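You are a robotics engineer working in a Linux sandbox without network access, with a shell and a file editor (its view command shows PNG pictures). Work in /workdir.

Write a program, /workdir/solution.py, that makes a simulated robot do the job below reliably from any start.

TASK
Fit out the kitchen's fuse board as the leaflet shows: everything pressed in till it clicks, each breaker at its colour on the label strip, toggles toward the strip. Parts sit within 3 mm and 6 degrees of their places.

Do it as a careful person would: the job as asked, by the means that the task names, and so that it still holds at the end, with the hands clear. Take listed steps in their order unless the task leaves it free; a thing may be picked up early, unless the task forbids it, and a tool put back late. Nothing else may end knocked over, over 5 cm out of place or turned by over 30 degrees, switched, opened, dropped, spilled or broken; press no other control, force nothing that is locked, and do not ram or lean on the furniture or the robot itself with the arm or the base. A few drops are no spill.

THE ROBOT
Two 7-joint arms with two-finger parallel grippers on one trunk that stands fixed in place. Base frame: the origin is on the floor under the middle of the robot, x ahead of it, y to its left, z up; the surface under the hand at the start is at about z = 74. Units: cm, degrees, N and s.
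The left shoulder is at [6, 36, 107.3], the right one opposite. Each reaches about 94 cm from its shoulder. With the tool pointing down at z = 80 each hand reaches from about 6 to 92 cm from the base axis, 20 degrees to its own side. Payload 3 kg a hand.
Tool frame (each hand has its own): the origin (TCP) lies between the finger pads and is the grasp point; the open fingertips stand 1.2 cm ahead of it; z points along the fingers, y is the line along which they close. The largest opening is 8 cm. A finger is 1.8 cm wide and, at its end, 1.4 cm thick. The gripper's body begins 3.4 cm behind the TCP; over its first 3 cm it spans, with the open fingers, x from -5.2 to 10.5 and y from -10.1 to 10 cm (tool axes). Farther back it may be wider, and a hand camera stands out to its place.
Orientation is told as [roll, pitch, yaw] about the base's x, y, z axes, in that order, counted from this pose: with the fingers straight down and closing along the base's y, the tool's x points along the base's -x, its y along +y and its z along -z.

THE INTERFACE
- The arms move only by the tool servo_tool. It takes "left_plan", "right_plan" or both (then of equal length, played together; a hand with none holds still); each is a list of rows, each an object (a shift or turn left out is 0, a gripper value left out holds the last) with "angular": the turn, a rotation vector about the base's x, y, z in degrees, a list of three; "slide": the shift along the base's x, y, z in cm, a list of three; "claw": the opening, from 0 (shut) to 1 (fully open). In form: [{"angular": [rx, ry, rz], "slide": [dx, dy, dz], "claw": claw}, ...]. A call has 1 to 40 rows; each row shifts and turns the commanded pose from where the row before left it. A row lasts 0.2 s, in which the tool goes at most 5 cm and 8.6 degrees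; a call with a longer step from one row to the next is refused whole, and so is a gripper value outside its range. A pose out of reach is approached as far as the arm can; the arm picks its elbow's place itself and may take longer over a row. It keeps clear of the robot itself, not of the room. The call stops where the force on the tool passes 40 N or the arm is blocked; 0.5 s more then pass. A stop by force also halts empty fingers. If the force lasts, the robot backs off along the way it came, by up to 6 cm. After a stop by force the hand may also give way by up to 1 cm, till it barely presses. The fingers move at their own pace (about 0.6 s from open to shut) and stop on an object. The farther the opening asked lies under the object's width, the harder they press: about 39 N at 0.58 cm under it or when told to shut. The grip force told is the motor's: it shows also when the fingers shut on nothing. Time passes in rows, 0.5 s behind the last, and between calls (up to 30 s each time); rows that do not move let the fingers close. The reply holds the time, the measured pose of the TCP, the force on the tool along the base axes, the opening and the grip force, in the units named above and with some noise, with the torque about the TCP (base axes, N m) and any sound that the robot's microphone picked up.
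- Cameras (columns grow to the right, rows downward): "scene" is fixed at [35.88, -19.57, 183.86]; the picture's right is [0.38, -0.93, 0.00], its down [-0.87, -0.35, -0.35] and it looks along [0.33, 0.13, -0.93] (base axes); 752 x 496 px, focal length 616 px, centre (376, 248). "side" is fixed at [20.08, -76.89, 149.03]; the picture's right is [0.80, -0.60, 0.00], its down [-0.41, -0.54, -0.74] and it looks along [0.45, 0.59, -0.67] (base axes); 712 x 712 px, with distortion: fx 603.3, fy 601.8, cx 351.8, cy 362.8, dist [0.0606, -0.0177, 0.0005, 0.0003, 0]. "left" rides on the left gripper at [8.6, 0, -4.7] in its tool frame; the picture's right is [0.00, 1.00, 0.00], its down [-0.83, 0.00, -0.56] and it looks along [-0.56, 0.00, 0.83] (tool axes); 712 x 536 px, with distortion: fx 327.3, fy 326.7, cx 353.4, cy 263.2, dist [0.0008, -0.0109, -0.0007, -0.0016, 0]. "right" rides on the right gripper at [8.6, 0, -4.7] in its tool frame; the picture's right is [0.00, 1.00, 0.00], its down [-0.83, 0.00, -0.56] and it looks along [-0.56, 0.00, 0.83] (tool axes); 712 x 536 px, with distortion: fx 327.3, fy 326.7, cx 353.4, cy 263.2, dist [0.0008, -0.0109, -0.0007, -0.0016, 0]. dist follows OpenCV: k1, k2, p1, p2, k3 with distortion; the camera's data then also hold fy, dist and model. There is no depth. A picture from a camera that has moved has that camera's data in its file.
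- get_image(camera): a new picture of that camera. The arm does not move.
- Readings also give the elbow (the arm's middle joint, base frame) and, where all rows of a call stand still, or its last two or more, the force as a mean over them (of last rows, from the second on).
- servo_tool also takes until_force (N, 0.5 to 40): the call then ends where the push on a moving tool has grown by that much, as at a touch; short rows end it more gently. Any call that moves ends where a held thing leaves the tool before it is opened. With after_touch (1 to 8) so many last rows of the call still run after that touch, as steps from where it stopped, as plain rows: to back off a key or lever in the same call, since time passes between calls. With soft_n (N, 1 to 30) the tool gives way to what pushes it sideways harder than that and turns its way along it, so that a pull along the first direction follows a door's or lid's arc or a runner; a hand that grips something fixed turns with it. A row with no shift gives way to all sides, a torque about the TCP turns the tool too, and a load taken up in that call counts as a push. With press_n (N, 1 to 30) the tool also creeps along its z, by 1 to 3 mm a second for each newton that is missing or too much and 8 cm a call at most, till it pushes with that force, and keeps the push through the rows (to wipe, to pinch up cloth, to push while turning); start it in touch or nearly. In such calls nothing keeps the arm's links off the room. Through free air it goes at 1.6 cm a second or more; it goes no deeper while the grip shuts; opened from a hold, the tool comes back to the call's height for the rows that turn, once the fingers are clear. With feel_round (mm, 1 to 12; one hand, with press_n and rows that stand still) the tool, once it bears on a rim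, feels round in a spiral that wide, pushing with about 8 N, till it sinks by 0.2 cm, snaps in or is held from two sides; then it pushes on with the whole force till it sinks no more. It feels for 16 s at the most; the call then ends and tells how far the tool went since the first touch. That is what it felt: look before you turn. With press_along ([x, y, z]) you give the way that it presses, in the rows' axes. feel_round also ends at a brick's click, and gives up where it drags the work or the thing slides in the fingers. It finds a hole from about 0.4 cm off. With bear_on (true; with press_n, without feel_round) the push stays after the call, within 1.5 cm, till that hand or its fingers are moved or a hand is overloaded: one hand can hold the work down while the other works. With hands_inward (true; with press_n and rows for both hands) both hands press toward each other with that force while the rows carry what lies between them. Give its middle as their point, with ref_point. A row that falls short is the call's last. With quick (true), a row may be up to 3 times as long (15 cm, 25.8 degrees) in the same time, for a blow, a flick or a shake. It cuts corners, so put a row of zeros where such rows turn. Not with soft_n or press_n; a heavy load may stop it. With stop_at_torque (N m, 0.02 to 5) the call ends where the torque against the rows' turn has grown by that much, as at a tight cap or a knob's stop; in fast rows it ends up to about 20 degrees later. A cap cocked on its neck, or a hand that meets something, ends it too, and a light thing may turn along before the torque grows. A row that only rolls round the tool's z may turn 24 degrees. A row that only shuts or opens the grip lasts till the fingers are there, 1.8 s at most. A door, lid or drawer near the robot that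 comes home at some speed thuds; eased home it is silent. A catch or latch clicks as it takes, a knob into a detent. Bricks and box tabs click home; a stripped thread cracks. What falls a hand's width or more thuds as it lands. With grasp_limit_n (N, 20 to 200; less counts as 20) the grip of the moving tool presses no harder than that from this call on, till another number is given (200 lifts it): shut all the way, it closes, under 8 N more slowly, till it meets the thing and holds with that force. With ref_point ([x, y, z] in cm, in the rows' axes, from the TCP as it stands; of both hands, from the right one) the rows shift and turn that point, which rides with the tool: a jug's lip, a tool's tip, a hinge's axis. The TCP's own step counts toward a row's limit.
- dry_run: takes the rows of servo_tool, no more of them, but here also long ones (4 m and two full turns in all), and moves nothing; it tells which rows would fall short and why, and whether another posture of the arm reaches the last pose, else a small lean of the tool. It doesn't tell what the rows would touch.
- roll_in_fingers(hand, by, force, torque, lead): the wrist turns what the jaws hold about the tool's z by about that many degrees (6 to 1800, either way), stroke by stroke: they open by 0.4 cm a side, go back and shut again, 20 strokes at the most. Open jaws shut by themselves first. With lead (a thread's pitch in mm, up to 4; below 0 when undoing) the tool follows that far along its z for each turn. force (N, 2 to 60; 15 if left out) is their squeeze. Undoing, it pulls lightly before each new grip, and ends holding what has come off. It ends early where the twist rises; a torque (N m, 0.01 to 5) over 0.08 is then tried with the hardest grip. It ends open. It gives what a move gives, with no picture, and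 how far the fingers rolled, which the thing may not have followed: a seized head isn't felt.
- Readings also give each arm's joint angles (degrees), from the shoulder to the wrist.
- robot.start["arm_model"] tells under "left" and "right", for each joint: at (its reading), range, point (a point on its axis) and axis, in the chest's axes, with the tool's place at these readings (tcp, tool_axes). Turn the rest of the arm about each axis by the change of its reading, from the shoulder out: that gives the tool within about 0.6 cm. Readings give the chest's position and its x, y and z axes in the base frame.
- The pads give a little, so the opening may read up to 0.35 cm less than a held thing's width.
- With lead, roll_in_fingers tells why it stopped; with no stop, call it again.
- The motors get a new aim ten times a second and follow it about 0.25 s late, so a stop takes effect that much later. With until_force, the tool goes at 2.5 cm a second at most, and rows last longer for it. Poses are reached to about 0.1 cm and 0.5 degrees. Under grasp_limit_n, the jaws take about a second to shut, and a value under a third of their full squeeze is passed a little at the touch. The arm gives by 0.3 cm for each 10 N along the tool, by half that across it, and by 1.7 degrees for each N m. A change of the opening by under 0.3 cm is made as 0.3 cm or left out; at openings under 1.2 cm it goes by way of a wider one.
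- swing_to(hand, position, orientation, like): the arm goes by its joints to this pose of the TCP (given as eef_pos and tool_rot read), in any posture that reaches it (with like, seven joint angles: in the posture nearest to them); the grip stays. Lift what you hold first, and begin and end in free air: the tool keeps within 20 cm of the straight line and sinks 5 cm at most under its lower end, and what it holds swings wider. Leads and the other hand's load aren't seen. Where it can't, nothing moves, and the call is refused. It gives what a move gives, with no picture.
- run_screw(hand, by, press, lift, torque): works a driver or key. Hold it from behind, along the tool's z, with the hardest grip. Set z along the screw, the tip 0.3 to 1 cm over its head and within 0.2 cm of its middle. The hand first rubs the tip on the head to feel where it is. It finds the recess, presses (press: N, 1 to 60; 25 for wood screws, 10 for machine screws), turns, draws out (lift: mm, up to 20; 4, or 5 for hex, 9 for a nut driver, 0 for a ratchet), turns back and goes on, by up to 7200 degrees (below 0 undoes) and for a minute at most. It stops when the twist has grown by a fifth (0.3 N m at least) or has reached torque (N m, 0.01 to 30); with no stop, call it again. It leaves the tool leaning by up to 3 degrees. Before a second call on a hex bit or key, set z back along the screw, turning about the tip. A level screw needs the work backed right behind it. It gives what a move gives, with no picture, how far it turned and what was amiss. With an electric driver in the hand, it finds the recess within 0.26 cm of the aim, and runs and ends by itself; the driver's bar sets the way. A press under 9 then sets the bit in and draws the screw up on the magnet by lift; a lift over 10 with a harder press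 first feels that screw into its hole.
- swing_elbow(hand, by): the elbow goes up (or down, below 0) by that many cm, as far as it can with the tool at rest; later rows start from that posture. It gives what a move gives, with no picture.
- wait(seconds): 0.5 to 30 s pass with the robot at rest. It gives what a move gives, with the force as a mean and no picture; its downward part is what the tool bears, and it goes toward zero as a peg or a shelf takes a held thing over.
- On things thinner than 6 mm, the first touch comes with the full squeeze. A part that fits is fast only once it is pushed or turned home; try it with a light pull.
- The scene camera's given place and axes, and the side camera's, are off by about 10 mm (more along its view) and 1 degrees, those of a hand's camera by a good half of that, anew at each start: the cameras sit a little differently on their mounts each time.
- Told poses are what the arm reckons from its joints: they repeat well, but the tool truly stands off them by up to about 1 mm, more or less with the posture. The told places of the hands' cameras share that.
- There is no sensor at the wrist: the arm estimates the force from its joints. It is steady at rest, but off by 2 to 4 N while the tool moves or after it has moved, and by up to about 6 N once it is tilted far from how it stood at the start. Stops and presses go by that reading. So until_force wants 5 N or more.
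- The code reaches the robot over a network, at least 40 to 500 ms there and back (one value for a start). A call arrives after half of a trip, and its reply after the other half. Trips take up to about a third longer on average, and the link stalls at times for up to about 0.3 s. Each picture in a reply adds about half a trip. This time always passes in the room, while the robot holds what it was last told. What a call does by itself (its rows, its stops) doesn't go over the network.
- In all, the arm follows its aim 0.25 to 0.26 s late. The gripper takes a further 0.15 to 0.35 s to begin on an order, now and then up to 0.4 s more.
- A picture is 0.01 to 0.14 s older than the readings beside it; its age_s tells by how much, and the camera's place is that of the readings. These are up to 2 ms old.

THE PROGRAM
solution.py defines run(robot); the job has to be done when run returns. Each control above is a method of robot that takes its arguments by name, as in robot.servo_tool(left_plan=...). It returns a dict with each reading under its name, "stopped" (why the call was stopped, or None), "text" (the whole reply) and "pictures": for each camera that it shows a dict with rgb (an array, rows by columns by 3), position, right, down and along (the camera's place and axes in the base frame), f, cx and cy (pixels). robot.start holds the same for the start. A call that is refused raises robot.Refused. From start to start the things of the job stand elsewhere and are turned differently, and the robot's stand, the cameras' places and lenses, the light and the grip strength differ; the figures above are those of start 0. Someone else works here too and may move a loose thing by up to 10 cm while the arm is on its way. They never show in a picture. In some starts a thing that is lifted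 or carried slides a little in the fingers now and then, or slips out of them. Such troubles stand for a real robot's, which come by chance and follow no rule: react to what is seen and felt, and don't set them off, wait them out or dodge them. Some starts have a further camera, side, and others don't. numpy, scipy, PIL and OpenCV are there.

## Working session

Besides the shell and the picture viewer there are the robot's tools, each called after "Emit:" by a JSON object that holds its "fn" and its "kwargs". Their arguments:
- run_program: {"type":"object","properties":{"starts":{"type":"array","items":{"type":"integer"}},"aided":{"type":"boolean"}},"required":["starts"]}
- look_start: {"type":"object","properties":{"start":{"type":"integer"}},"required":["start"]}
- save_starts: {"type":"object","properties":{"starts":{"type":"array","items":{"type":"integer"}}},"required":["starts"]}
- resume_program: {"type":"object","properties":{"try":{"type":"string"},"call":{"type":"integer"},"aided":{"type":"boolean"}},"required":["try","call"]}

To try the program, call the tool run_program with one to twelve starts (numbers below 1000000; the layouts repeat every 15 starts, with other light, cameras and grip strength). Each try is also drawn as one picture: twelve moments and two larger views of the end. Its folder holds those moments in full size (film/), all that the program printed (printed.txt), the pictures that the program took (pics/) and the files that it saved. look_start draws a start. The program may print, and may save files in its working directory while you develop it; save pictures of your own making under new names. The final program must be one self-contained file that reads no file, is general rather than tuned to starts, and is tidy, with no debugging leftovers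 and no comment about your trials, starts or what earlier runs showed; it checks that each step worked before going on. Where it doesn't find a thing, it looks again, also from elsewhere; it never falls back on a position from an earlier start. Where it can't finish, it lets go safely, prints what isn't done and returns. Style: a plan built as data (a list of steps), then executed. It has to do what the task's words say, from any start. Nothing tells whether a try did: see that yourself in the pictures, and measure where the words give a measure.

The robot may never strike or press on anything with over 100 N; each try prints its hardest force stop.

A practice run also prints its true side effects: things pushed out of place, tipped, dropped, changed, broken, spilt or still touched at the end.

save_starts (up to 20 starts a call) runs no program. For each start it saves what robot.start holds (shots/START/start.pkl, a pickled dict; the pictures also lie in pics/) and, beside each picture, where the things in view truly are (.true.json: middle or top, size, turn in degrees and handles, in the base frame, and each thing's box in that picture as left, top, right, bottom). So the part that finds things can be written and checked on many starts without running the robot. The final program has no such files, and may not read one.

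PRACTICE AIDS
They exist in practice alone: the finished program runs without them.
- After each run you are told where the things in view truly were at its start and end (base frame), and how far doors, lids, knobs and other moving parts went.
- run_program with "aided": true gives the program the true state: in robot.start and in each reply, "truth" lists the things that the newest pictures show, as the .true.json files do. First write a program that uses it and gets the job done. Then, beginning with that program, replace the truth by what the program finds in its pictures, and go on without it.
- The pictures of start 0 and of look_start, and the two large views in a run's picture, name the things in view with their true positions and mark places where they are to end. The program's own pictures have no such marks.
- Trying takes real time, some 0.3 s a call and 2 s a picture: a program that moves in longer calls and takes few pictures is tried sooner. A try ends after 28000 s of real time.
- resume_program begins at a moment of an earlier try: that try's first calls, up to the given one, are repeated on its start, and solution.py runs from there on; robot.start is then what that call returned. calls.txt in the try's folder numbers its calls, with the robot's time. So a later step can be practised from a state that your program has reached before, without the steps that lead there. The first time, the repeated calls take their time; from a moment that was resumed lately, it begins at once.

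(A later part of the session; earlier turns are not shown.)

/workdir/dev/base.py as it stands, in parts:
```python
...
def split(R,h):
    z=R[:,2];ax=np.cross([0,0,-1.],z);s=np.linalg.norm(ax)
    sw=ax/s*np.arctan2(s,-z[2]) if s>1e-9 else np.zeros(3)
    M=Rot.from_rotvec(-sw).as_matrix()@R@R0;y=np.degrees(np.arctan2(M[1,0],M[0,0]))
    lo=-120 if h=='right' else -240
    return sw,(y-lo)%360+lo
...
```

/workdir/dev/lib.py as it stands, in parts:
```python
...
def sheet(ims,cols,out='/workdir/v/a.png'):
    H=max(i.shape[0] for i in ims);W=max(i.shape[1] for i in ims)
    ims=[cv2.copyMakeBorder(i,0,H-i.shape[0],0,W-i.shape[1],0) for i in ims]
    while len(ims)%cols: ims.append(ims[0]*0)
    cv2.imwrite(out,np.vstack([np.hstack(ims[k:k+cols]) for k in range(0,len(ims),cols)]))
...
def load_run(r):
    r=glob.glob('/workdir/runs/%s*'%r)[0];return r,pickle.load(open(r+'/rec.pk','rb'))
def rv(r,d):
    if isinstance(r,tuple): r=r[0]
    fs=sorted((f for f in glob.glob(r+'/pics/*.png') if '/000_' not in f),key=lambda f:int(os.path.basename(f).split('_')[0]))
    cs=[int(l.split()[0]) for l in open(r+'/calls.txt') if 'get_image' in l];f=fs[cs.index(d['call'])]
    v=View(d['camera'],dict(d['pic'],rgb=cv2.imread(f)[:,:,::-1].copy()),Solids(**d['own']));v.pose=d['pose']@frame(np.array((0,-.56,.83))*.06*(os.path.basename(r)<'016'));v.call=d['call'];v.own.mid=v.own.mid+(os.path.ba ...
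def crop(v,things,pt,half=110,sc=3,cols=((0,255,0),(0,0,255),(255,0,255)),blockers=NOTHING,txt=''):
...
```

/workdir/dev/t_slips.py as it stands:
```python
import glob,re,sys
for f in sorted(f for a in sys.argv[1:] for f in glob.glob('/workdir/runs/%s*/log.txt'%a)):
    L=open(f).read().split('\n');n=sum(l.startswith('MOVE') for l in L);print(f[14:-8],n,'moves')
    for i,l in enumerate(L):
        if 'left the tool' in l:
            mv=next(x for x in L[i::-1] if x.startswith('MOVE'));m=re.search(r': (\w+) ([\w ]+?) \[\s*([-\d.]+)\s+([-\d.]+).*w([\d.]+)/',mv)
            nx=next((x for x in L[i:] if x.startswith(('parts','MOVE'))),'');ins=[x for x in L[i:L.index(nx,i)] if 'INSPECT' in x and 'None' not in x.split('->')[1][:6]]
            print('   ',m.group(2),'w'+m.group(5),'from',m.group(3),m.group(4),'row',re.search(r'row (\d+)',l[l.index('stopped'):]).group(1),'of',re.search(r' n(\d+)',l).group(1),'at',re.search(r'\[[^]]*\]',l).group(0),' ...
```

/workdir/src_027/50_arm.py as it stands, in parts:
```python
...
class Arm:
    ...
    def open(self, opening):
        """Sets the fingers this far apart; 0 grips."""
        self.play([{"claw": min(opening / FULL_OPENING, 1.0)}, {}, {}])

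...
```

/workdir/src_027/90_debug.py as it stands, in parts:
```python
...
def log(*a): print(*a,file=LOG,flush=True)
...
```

```bash
cd /workdir && ls runs/028_start98/film && ls runs/028_start98/pics | tail -4 && grep -n "MOVE" runs/028_start98/log.txt | grep -i "bar" | cut -c1-200
```

```text
00_0s.png
01_41s.png
02_105s.png
03_172s.png
04_278s.png
05_444s.png
06_688s.png
07_865s.png
08_1110s.png
09_1380s.png
10_1701s.png
11_2051s.png
986_right.json
986_right.png
998_left.json
998_left.png
232:MOVE c264 for green bar left rib: right green bar [ 86.2  -46.85  75.25] w1.4/4.7 tilt10 head137 st70.4 -> SEAT tilt10 head90 st71.4 cost 15.8 t2.0
258:MOVE c287 for blue bar middle rib: left blue bar [83.42 23.59 75.25] w7.0/8.0 tilt10 head-25 st67.5 -> park[ 59.52 -13.47] up0 tilt10 head0 st62.8 cost 11.0 t8.0
302:MOVE c346 for blue bar middle rib: left red module [74.85  3.14 77.63] w4.5/6.1 tilt0 head-85 st68.0 -> park[77.52 27.03] up0 tilt0 head-90 st63.7 cost 0.6 t51.0
318:MOVE c362 for blue bar middle rib: left blue bar [82.06  6.65 75.25] w1.4/6.0 tilt10 head-213 st70.5 -> park[ 59.52 -13.47] up0 tilt10 head-90 st67.4 cost 22.6 t53.5
337:MOVE c381 for blue bar middle rib: right blue bar [ 59.52 -13.47  75.25] w7.0/8.0 tilt0 head180 st50.5 -> SEAT tilt0 head-0 st67.0 cost 0.3 t14.7
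365:MOVE c406 for blue bar right rib: left blue bar [87.01 19.39 74.69] w2.5/7.1 tilt20 head5 st69.3 -> park[62.94 35.4 ] up90 tilt20 head-60 st48.0 cost 50.8 t66.8
382:MOVE c423 for blue bar right rib: left blue bar [64.02 36.03 74.69] w7.0/8.0 tilt45 head30 st65.9 -> park[64.18 36.31] up15 tilt30 head-120 st57.0 cost 28.7 t55.3
399:MOVE c440 for blue bar right rib: left blue bar [64.02 36.03 75.25] w7.0/8.0 tilt0 head-120 st50.5 -> park[ 59.52 -13.47] up0 tilt0 head0 st65.0 cost 10.7 t1.3
417:MOVE c458 for blue bar right rib: right blue bar [ 59.52 -13.47  75.25] w7.0/8.0 tilt0 head-0 st50.5 -> SEAT tilt0 head-0 st65.1 cost 0.3 t9.8
```

View /workdir/runs/028_start98/film.png

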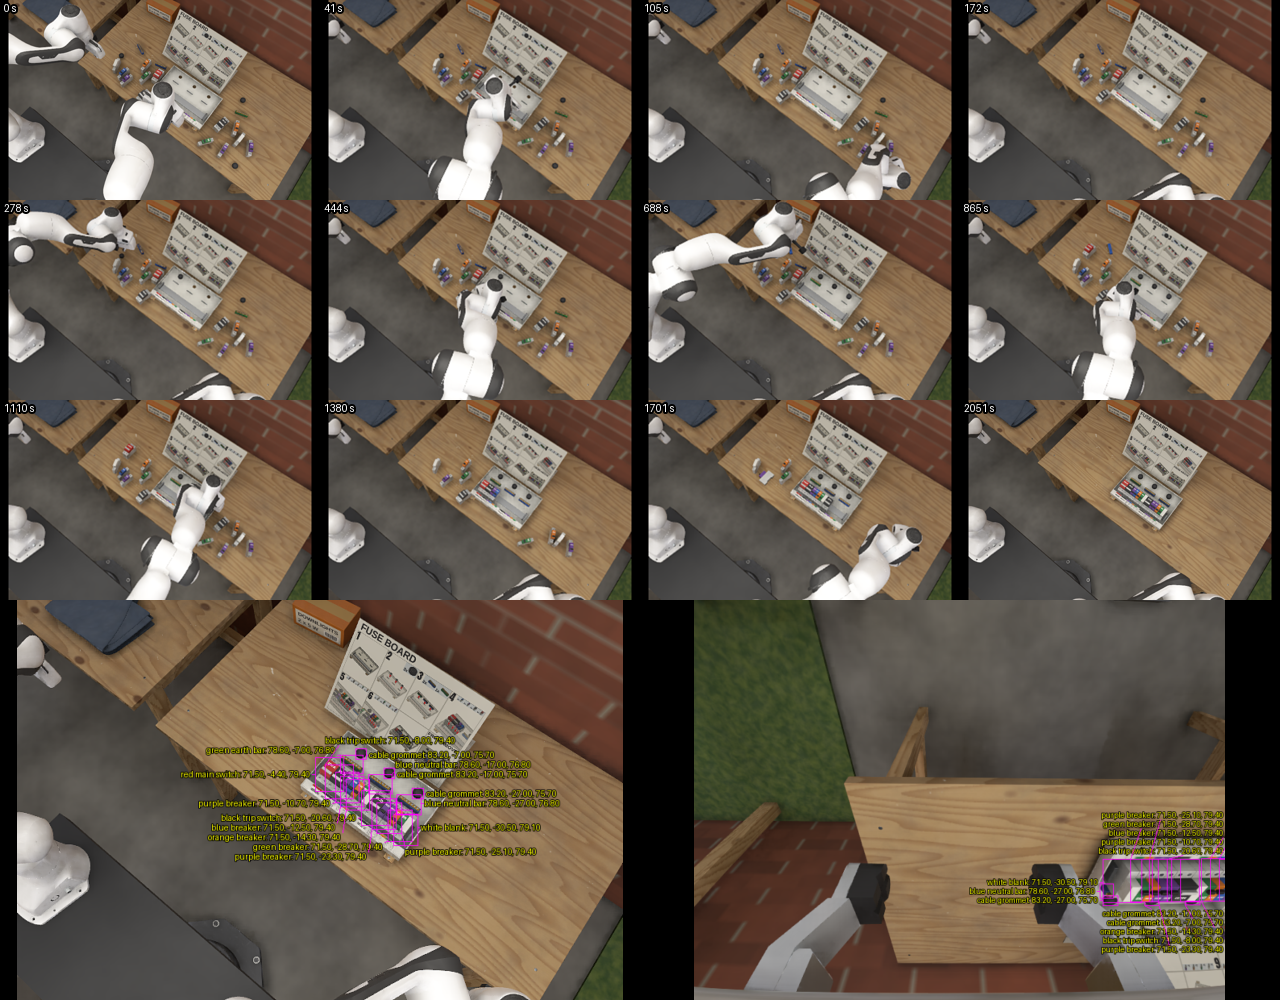

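```bash
cd /workdir && export OMP_NUM_THREADS=1 && cat > dev/t_sym.py <<'E'
exec(open('/workdir/dev/lib.py').read())
r,rec=load_run('028_start98')
S=[x for x in rec if x[0]=='survey']
for i,s in enumerate(S): print(i,len(s[3]['fitted']),[v['call'] for v in s[1]][:1])
s=[x for x in S if len(x[3]['fitted'])>=6][0]
ims=[]
for k in (3,4,5,6):
    v=rv(r,s[1][k]);ims.append(crop(v,[],np.array([78.6,-22,76.8]),half=100,sc=3))
sheet(ims,2)
E
python3 dev/t_sym.py
```

```text
0 0 [7]
1 1 [80]
2 1 [137]
3 4 [302]
4 10 [586]
5 14 [736]
```

View /workdir/v/a.png

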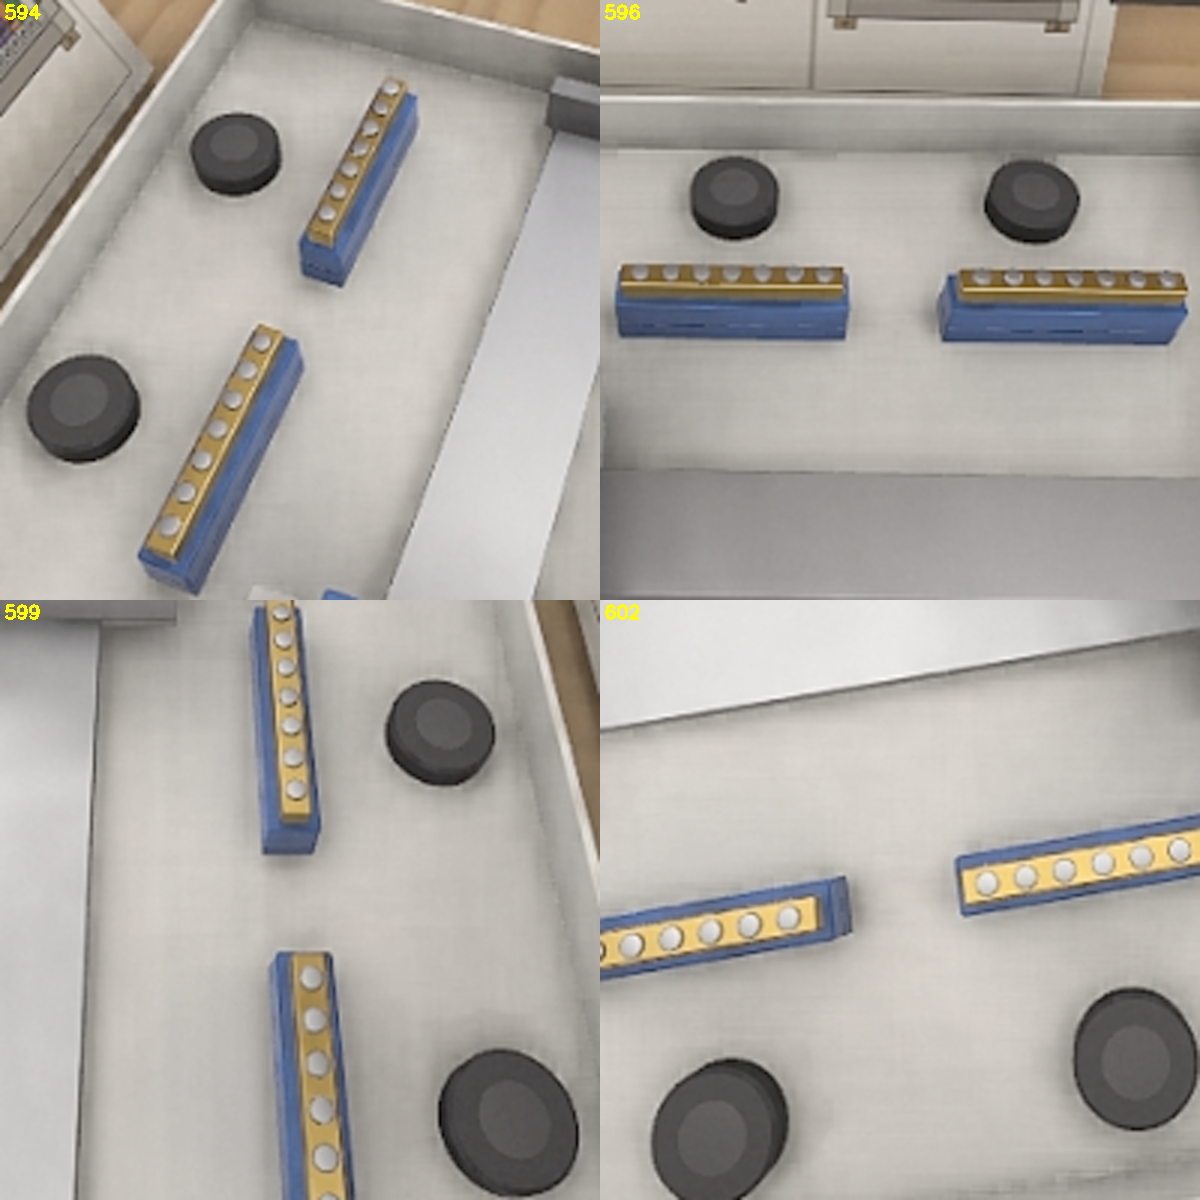

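Emit:
{"fn": "run_program", "kwargs": {"starts": [100,101,102,103,104,105], "aided": true}}

```text
start 100: the program ran to its end; ended at 1815 s after 929 calls; force stops 0; side effects: none; picture: runs/029_start100/film.png
truly, at the start (base frame, cm): cable grommet middle [75.5, 29.5, 74.8], turned -52.0 degrees; cable grommet middle [67.5, -65.6, 74.8], turned -78.0 degrees; cable grommet middle [74.4, -46.9, 74.8], turned -97.0 degrees; green earth bar middle [84.3, -37.7, 75.2], turned -117.0 degrees; blue neutral bar middle [72.2, 9.9, 75.2], turned -94.0 degrees; blue neutral bar middle [85.8, 23.3, 75.2], turned -112.0 degrees; red main switch middle [76.0, 2.2, 77.6], turned -91.0 degrees; black trip switch middle [59.1, 5.9, 77.6], turned -89.0 degrees; purple breaker middle [63.0, -48.9, 77.6], turned -110.0 degrees; blue breaker middle [64.4, 18.1, 77.6], turned -83.0 degrees; orange breaker middle [82.4, -50.1, 77.6], turned -90.0 degrees; green breaker middle [74.6, 17.1, 77.6], turned -98.0 degrees; white blank middle [63.2, 24.4, 77.3], turned -98.0 degrees; black trip switch middle [73.4, -40.6, 77.6], turned -80.0 degrees; purple breaker middle [61.3, 12.4, 77.6], turned -108.0 degrees; purple breaker middle [62.9, -54.5, 77.6], turned -89.0 degrees
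truly, at the end (base frame, cm): cable grommet middle [83.2, -27.0, 75.7], turned -127.0 degrees; cable grommet middle [83.2, -7.0, 75.7], turned -114.0 degrees; cable grommet middle [83.2, -17.0, 75.7], turned 145.0 degrees; green earth bar middle [78.6, -7.0, 76.8], turned -90.0 degrees; blue neutral bar middle [78.6, -27.0, 76.8], turned -90.0 degrees; blue neutral bar middle [78.6, -17.0, 76.8], turned -90.0 degrees; red main switch middle [71.5, -4.4, 79.4], turned -90.0 degrees; black trip switch middle [71.5, -8.0, 79.4], turned -90.0 degrees; purple breaker middle [71.5, -10.7, 79.4], turned -90.0 degrees; blue breaker middle [71.5, -12.5, 79.4], turned -90.0 degrees; orange breaker middle [71.5, -14.3, 79.4], turned -90.0 degrees; green breaker middle [71.5, -28.7, 79.4], turned -90.0 degrees; white blank middle [71.5, -30.5, 79.1], turned -90.0 degrees; black trip switch middle [71.5, -20.6, 79.4], turned -90.0 degrees; purple breaker middle [71.5, -25.1, 79.4], turned -90.0 degrees; purple breaker middle [71.5, -23.3, 79.4], turned -90.0 degrees
right hole: the part left the fingers; looking again.
label 9 of the strip: the part left the fingers; looking again.
label 10 of the strip: the part left the fingers; looking again.
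label 11 of the strip: the part left the fingers; looking again.
label 12 of the strip: the part left the fingers; looking again.
All parts clicked home.
real 2010 s, 929 calls, 437 MB

start 101: the program ran to its end; ended at 1643 s after 758 calls; force stops 0; side effects: none; picture: runs/029_start101/film.png
truly, at the start (base frame, cm): cable grommet middle [76.8, 25.8, 74.8], turned -105.0 degrees; cable grommet middle [67.7, -64.0, 74.8], turned -82.0 degrees; cable grommet middle [87.4, -45.6, 74.8], turned -77.0 degrees; green earth bar middle [83.2, -42.8, 75.2], turned -88.0 degrees; blue neutral bar middle [85.9, 6.2, 75.2], turned -96.0 degrees; blue neutral bar middle [83.9, 22.2, 75.2], turned -109.0 degrees; red main switch middle [78.8, 5.9, 77.6], turned -75.0 degrees; black trip switch middle [62.0, 3.9, 77.6], turned -92.0 degrees; purple breaker middle [62.4, -47.8, 77.6], turned -71.0 degrees; blue breaker middle [59.1, 20.7, 77.6], turned -83.0 degrees; orange breaker middle [74.8, -47.4, 77.6], turned -88.0 degrees; green breaker middle [74.4, 20.6, 77.6], turned -84.0 degrees; white blank middle [65.2, 29.9, 77.3], turned -95.0 degrees; black trip switch middle [75.7, -39.6, 77.6], turned -92.0 degrees; purple breaker middle [60.1, 15.4, 77.6], turned -80.0 degrees; purple breaker middle [63.4, -53.4, 77.6], turned -101.0 degrees
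truly, at the end (base frame, cm): cable grommet middle [83.2, -27.0, 75.7], turned 15.0 degrees; cable grommet middle [83.2, -7.0, 75.7], turned -128.0 degrees; cable grommet middle [83.2, -17.0, 75.7], turned -70.0 degrees; green earth bar middle [78.6, -7.0, 76.8], turned -90.0 degrees; blue neutral bar middle [78.6, -27.0, 76.8], turned -90.0 degrees; blue neutral bar middle [78.6, -17.0, 76.8], turned -90.0 degrees; red main switch middle [71.5, -4.4, 79.4], turned -90.0 degrees; black trip switch middle [71.5, -8.0, 79.4], turned -90.0 degrees; purple breaker middle [71.5, -25.1, 79.4], turned -90.0 degrees; blue breaker middle [71.5, -12.5, 79.4], turned -90.0 degrees; orange breaker middle [71.5, -14.3, 79.4], turned -90.0 degrees; green breaker middle [71.5, -28.7, 79.4], turned -90.0 degrees; white blank middle [71.5, -30.5, 79.1], turned -90.0 degrees; black trip switch middle [71.5, -20.6, 79.4], turned -90.0 degrees; purple breaker middle [71.5, -23.3, 79.4], turned -90.0 degrees; purple breaker middle [71.5, -10.7, 79.4], turned -90.0 degrees
right hole: the part left the fingers; looking again.
right hole: the part left the fingers; looking again.
right hole: the grommet is not where it was seen; looking again.
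All parts clicked home.
real 1829 s, 758 calls, 435 MB

start 102: the program ran to its end; ended at 1442 s after 675 calls; force stops 0; side effects: none; picture: runs/029_start102/film.png
truly, at the start (base frame, cm): cable grommet middle [83.9, 19.1, 74.8], turned -80.0 degrees; cable grommet middle [65.4, -60.9, 74.8], turned -94.0 degrees; cable grommet middle [86.4, -57.9, 74.8], turned -101.0 degrees; green earth bar middle [86.6, -38.7, 75.2], turned -98.0 degrees; blue neutral bar middle [84.1, 7.1, 75.2], turned -73.0 degrees; blue neutral bar middle [90.1, 17.1, 75.2], turned -99.0 degrees; red main switch middle [73.3, 8.0, 77.6], turned -98.0 degrees; black trip switch middle [62.5, 4.0, 77.6], turned -53.0 degrees; purple breaker middle [60.7, -46.5, 77.6], turned -84.0 degrees; blue breaker middle [63.2, 20.1, 77.6], turned -89.0 degrees; orange breaker middle [72.2, -48.2, 77.6], turned -94.0 degrees; green breaker middle [76.5, 19.4, 77.6], turned -96.0 degrees; white blank middle [65.4, 30.3, 77.3], turned -98.0 degrees; black trip switch middle [75.9, -41.0, 77.6], turned -64.0 degrees; purple breaker middle [62.9, 14.5, 77.6], turned -105.0 degrees; purple breaker middle [59.2, -54.4, 77.6], turned -105.0 degrees
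truly, at the end (base frame, cm): cable grommet middle [83.2, -27.0, 75.7], turned -10.0 degrees; cable grommet middle [83.2, -7.0, 75.7], turned -171.0 degrees; cable grommet middle [83.2, -17.0, 75.7], turned -108.0 degrees; green earth bar middle [78.6, -7.0, 76.8], turned 90.0 degrees; blue neutral bar middle [78.6, -27.0, 76.8], turned -90.0 degrees; blue neutral bar middle [78.6, -17.0, 76.8], turned -90.0 degrees; red main switch middle [71.5, -4.4, 79.4], turned -90.0 degrees; black trip switch middle [71.5, -8.0, 79.4], turned -90.0 degrees; purple breaker middle [71.5, -23.3, 79.4], turned -90.0 degrees; blue breaker middle [71.5, -12.5, 79.4], turned -90.0 degrees; orange breaker middle [71.5, -14.3, 79.4], turned -90.0 degrees; green breaker middle [71.5, -28.7, 79.4], turned -90.0 degrees; white blank middle [71.5, -30.5, 79.1], turned -90.0 degrees; black trip switch middle [71.5, -20.6, 79.4], turned -90.0 degrees; purple breaker middle [71.5, -25.1, 79.4], turned -90.0 degrees; purple breaker middle [71.5, -10.7, 79.4], turned -90.0 degrees
left rib: the part left the fingers; looking again.
All parts clicked home.
real 1574 s, 675 calls, 435 MB

start 103: the program ran to its end; ended at 1026 s after 569 calls; force stops 0; side effects: none; picture: runs/029_start103/film.png
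truly, at the start (base frame, cm): cable grommet middle [84.6, 32.8, 74.8], turned -77.0 degrees; cable grommet middle [70.6, -55.8, 74.8], turned -119.0 degrees; cable grommet middle [90.9, -46.7, 74.8], turned -101.0 degrees; green earth bar middle [85.7, -31.9, 75.2], turned -109.0 degrees; blue neutral bar middle [90.3, 16.3, 75.2], turned -104.0 degrees; blue neutral bar middle [90.5, 30.0, 75.2], turned -95.0 degrees; red main switch middle [74.3, 15.3, 77.6], turned -74.0 degrees; black trip switch middle [64.2, 17.3, 77.6], turned -91.0 degrees; purple breaker middle [60.4, -39.0, 77.6], turned -95.0 degrees; blue breaker middle [64.4, 27.7, 77.6], turned -81.0 degrees; orange breaker middle [76.9, -36.4, 77.6], turned -88.0 degrees; green breaker middle [77.4, 27.7, 77.6], turned -83.0 degrees; white blank middle [60.7, 34.7, 77.3], turned -72.0 degrees; black trip switch middle [76.0, -29.5, 77.6], turned -89.0 degrees; purple breaker middle [62.2, 22.9, 77.6], turned -92.0 degrees; purple breaker middle [70.7, -48.0, 77.6], turned -80.0 degrees
truly, at the end (base frame, cm): cable grommet middle [83.2, 3.0, 75.7], turned -86.0 degrees; cable grommet middle [83.2, -7.0, 75.7], turned -166.0 degrees; cable grommet middle [83.2, -17.0, 75.7], turned -102.0 degrees; green earth bar middle [78.6, 3.0, 76.8], turned -90.0 degrees; blue neutral bar middle [78.6, -17.0, 76.8], turned -90.0 degrees; blue neutral bar middle [78.6, -7.0, 76.8], turned -90.0 degrees; red main switch middle [71.5, 5.6, 79.4], turned -90.0 degrees; black trip switch middle [71.5, 2.0, 79.4], turned -90.0 degrees; purple breaker middle [71.5, -0.7, 79.4], turned -90.0 degrees; blue breaker middle [71.5, -2.5, 79.4], turned -90.0 degrees; orange breaker middle [71.5, -4.3, 79.4], turned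 -90.0 degrees; green breaker middle [71.5, -18.7, 79.4], turned -90.0 degrees; white blank middle [71.5, -20.5, 79.1], turned -90.0 degrees; black trip switch middle [71.5, -10.6, 79.4], turned -90.0 degrees; purple breaker middle [71.5, -15.1, 79.4], turned -90.0 degrees; purple breaker middle [71.5, -13.3, 79.4], turned -90.0 degrees
All parts clicked home.
real 1133 s, 569 calls, 435 MB

start 104: the program ran to its end; ended at 1364 s after 747 calls; force stops 0; side effects: none; picture: runs/029_start104/film.png
truly, at the start (base frame, cm): cable grommet middle [77.6, 29.3, 74.8], turned -119.0 degrees; cable grommet middle [72.6, -54.3, 74.8], turned -91.0 degrees; cable grommet middle [77.4, -60.2, 74.8], turned -69.0 degrees; green earth bar middle [93.6, -36.8, 75.2], turned -106.0 degrees; blue neutral bar middle [84.5, 5.3, 75.2], turned -74.0 degrees; blue neutral bar middle [80.8, 18.3, 75.2], turned -97.0 degrees; red main switch middle [72.4, 6.8, 77.6], turned -84.0 degrees; black trip switch middle [60.0, 2.2, 77.6], turned -82.0 degrees; purple breaker middle [59.2, -47.7, 77.6], turned -95.0 degrees; blue breaker middle [61.7, 8.2, 77.6], turned -107.0 degrees; orange breaker middle [75.8, -45.8, 77.6], turned -80.0 degrees; green breaker middle [73.6, 19.9, 77.6], turned -78.0 degrees; white blank middle [65.8, 26.2, 77.3], turned -102.0 degrees; black trip switch middle [76.6, -38.6, 77.6], turned -95.0 degrees; purple breaker middle [61.7, 15.4, 77.6], turned -81.0 degrees; purple breaker middle [64.6, -53.2, 77.6], turned -99.0 degrees
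truly, at the end (base frame, cm): cable grommet middle [83.2, -27.0, 75.7], turned -49.0 degrees; cable grommet middle [83.2, -17.0, 75.7], turned -132.0 degrees; cable grommet middle [83.2, -7.0, 75.7], turned -123.0 degrees; green earth bar middle [78.6, -7.0, 76.8], turned -90.0 degrees; blue neutral bar middle [78.6, -27.0, 76.8], turned -90.0 degrees; blue neutral bar middle [78.6, -17.0, 76.8], turned -90.0 degrees; red main switch middle [71.5, -4.4, 79.4], turned -90.0 degrees; black trip switch middle [71.5, -8.0, 79.4], turned -90.0 degrees; purple breaker middle [71.5, -10.7, 79.4], turned -90.0 degrees; blue breaker middle [71.5, -12.5, 79.4], turned -90.0 degrees; orange breaker middle [71.5, -14.3, 79.4], turned -91.0 degrees; green breaker middle [71.5, -28.7, 79.4], turned -90.0 degrees; white blank middle [71.5, -30.5, 79.1], turned -90.0 degrees; black trip switch middle [71.5, -20.6, 79.4], turned -90.0 degrees; purple breaker middle [71.5, -25.1, 79.4], turned -90.0 degrees; purple breaker middle [71.5, -23.3, 79.4], turned -90.0 degrees
right rib: the part left the fingers; looking again.
label 11 of the strip: the part left the fingers; looking again.
All parts clicked home.
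real 1462 s, 747 calls, 437 MB

start 105: the program ran to its end; ended at 1263 s after 604 calls; force stops 0; side effects: none; picture: runs/029_start105/film.png
truly, at the start (base frame, cm): cable grommet middle [75.0, 25.3, 74.8], turned -89.0 degrees; cable grommet middle [63.1, -57.7, 74.8], turned -113.0 degrees; cable grommet middle [86.3, -57.7, 74.8], turned -99.0 degrees; green earth bar middle [94.5, -38.2, 75.2], turned -99.0 degrees; blue neutral bar middle [88.1, 11.6, 75.2], turned -63.0 degrees; blue neutral bar middle [82.4, 25.5, 75.2], turned -110.0 degrees; red main switch middle [78.1, 4.5, 77.6], turned -78.0 degrees; black trip switch middle [64.2, 5.4, 77.6], turned -118.0 degrees; purple breaker middle [59.8, -45.3, 77.6], turned -81.0 degrees; blue breaker middle [62.7, 19.9, 77.6], turned -96.0 degrees; orange breaker middle [73.2, -48.0, 77.6], turned -65.0 degrees; green breaker middle [77.2, 19.3, 77.6], turned -92.0 degrees; white blank middle [63.9, 28.7, 77.3], turned -53.0 degrees; black trip switch middle [74.5, -39.4, 77.6], turned -75.0 degrees; purple breaker middle [63.1, 12.5, 77.6], turned -73.0 degrees; purple breaker middle [62.1, -52.4, 77.6], turned -78.0 degrees
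truly, at the end (base frame, cm): cable grommet middle [83.2, -27.0, 75.7], turned -66.0 degrees; cable grommet middle [83.2, -7.0, 75.7], turned 94.0 degrees; cable grommet middle [83.2, -17.0, 75.7], turned -70.0 degrees; green earth bar middle [78.6, -7.0, 76.8], turned -90.0 degrees; blue neutral bar middle [78.6, -27.0, 76.8], turned -90.0 degrees; blue neutral bar middle [78.6, -17.0, 76.8], turned -90.0 degrees; red main switch middle [71.5, -4.4, 79.4], turned -90.0 degrees; black trip switch middle [71.5, -20.6, 79.4], turned -90.0 degrees; purple breaker middle [71.5, -10.7, 79.4], turned -90.0 degrees; blue breaker middle [71.5, -12.5, 79.4], turned -90.0 degrees; orange breaker middle [71.5, -14.3, 79.4], turned -90.0 degrees; green breaker middle [71.5, -28.7, 79.4], turned -90.0 degrees; white blank middle [71.5, -30.5, 79.1], turned -90.0 degrees; black trip switch middle [71.5, -8.0, 79.4], turned -90.0 degrees; purple breaker middle [71.5, -25.1, 79.4], turned -90.0 degrees; purple breaker middle [71.5, -23.3, 79.4], turned -90.0 degrees
All parts clicked home.
real 1337 s, 604 calls, 435 MB
```

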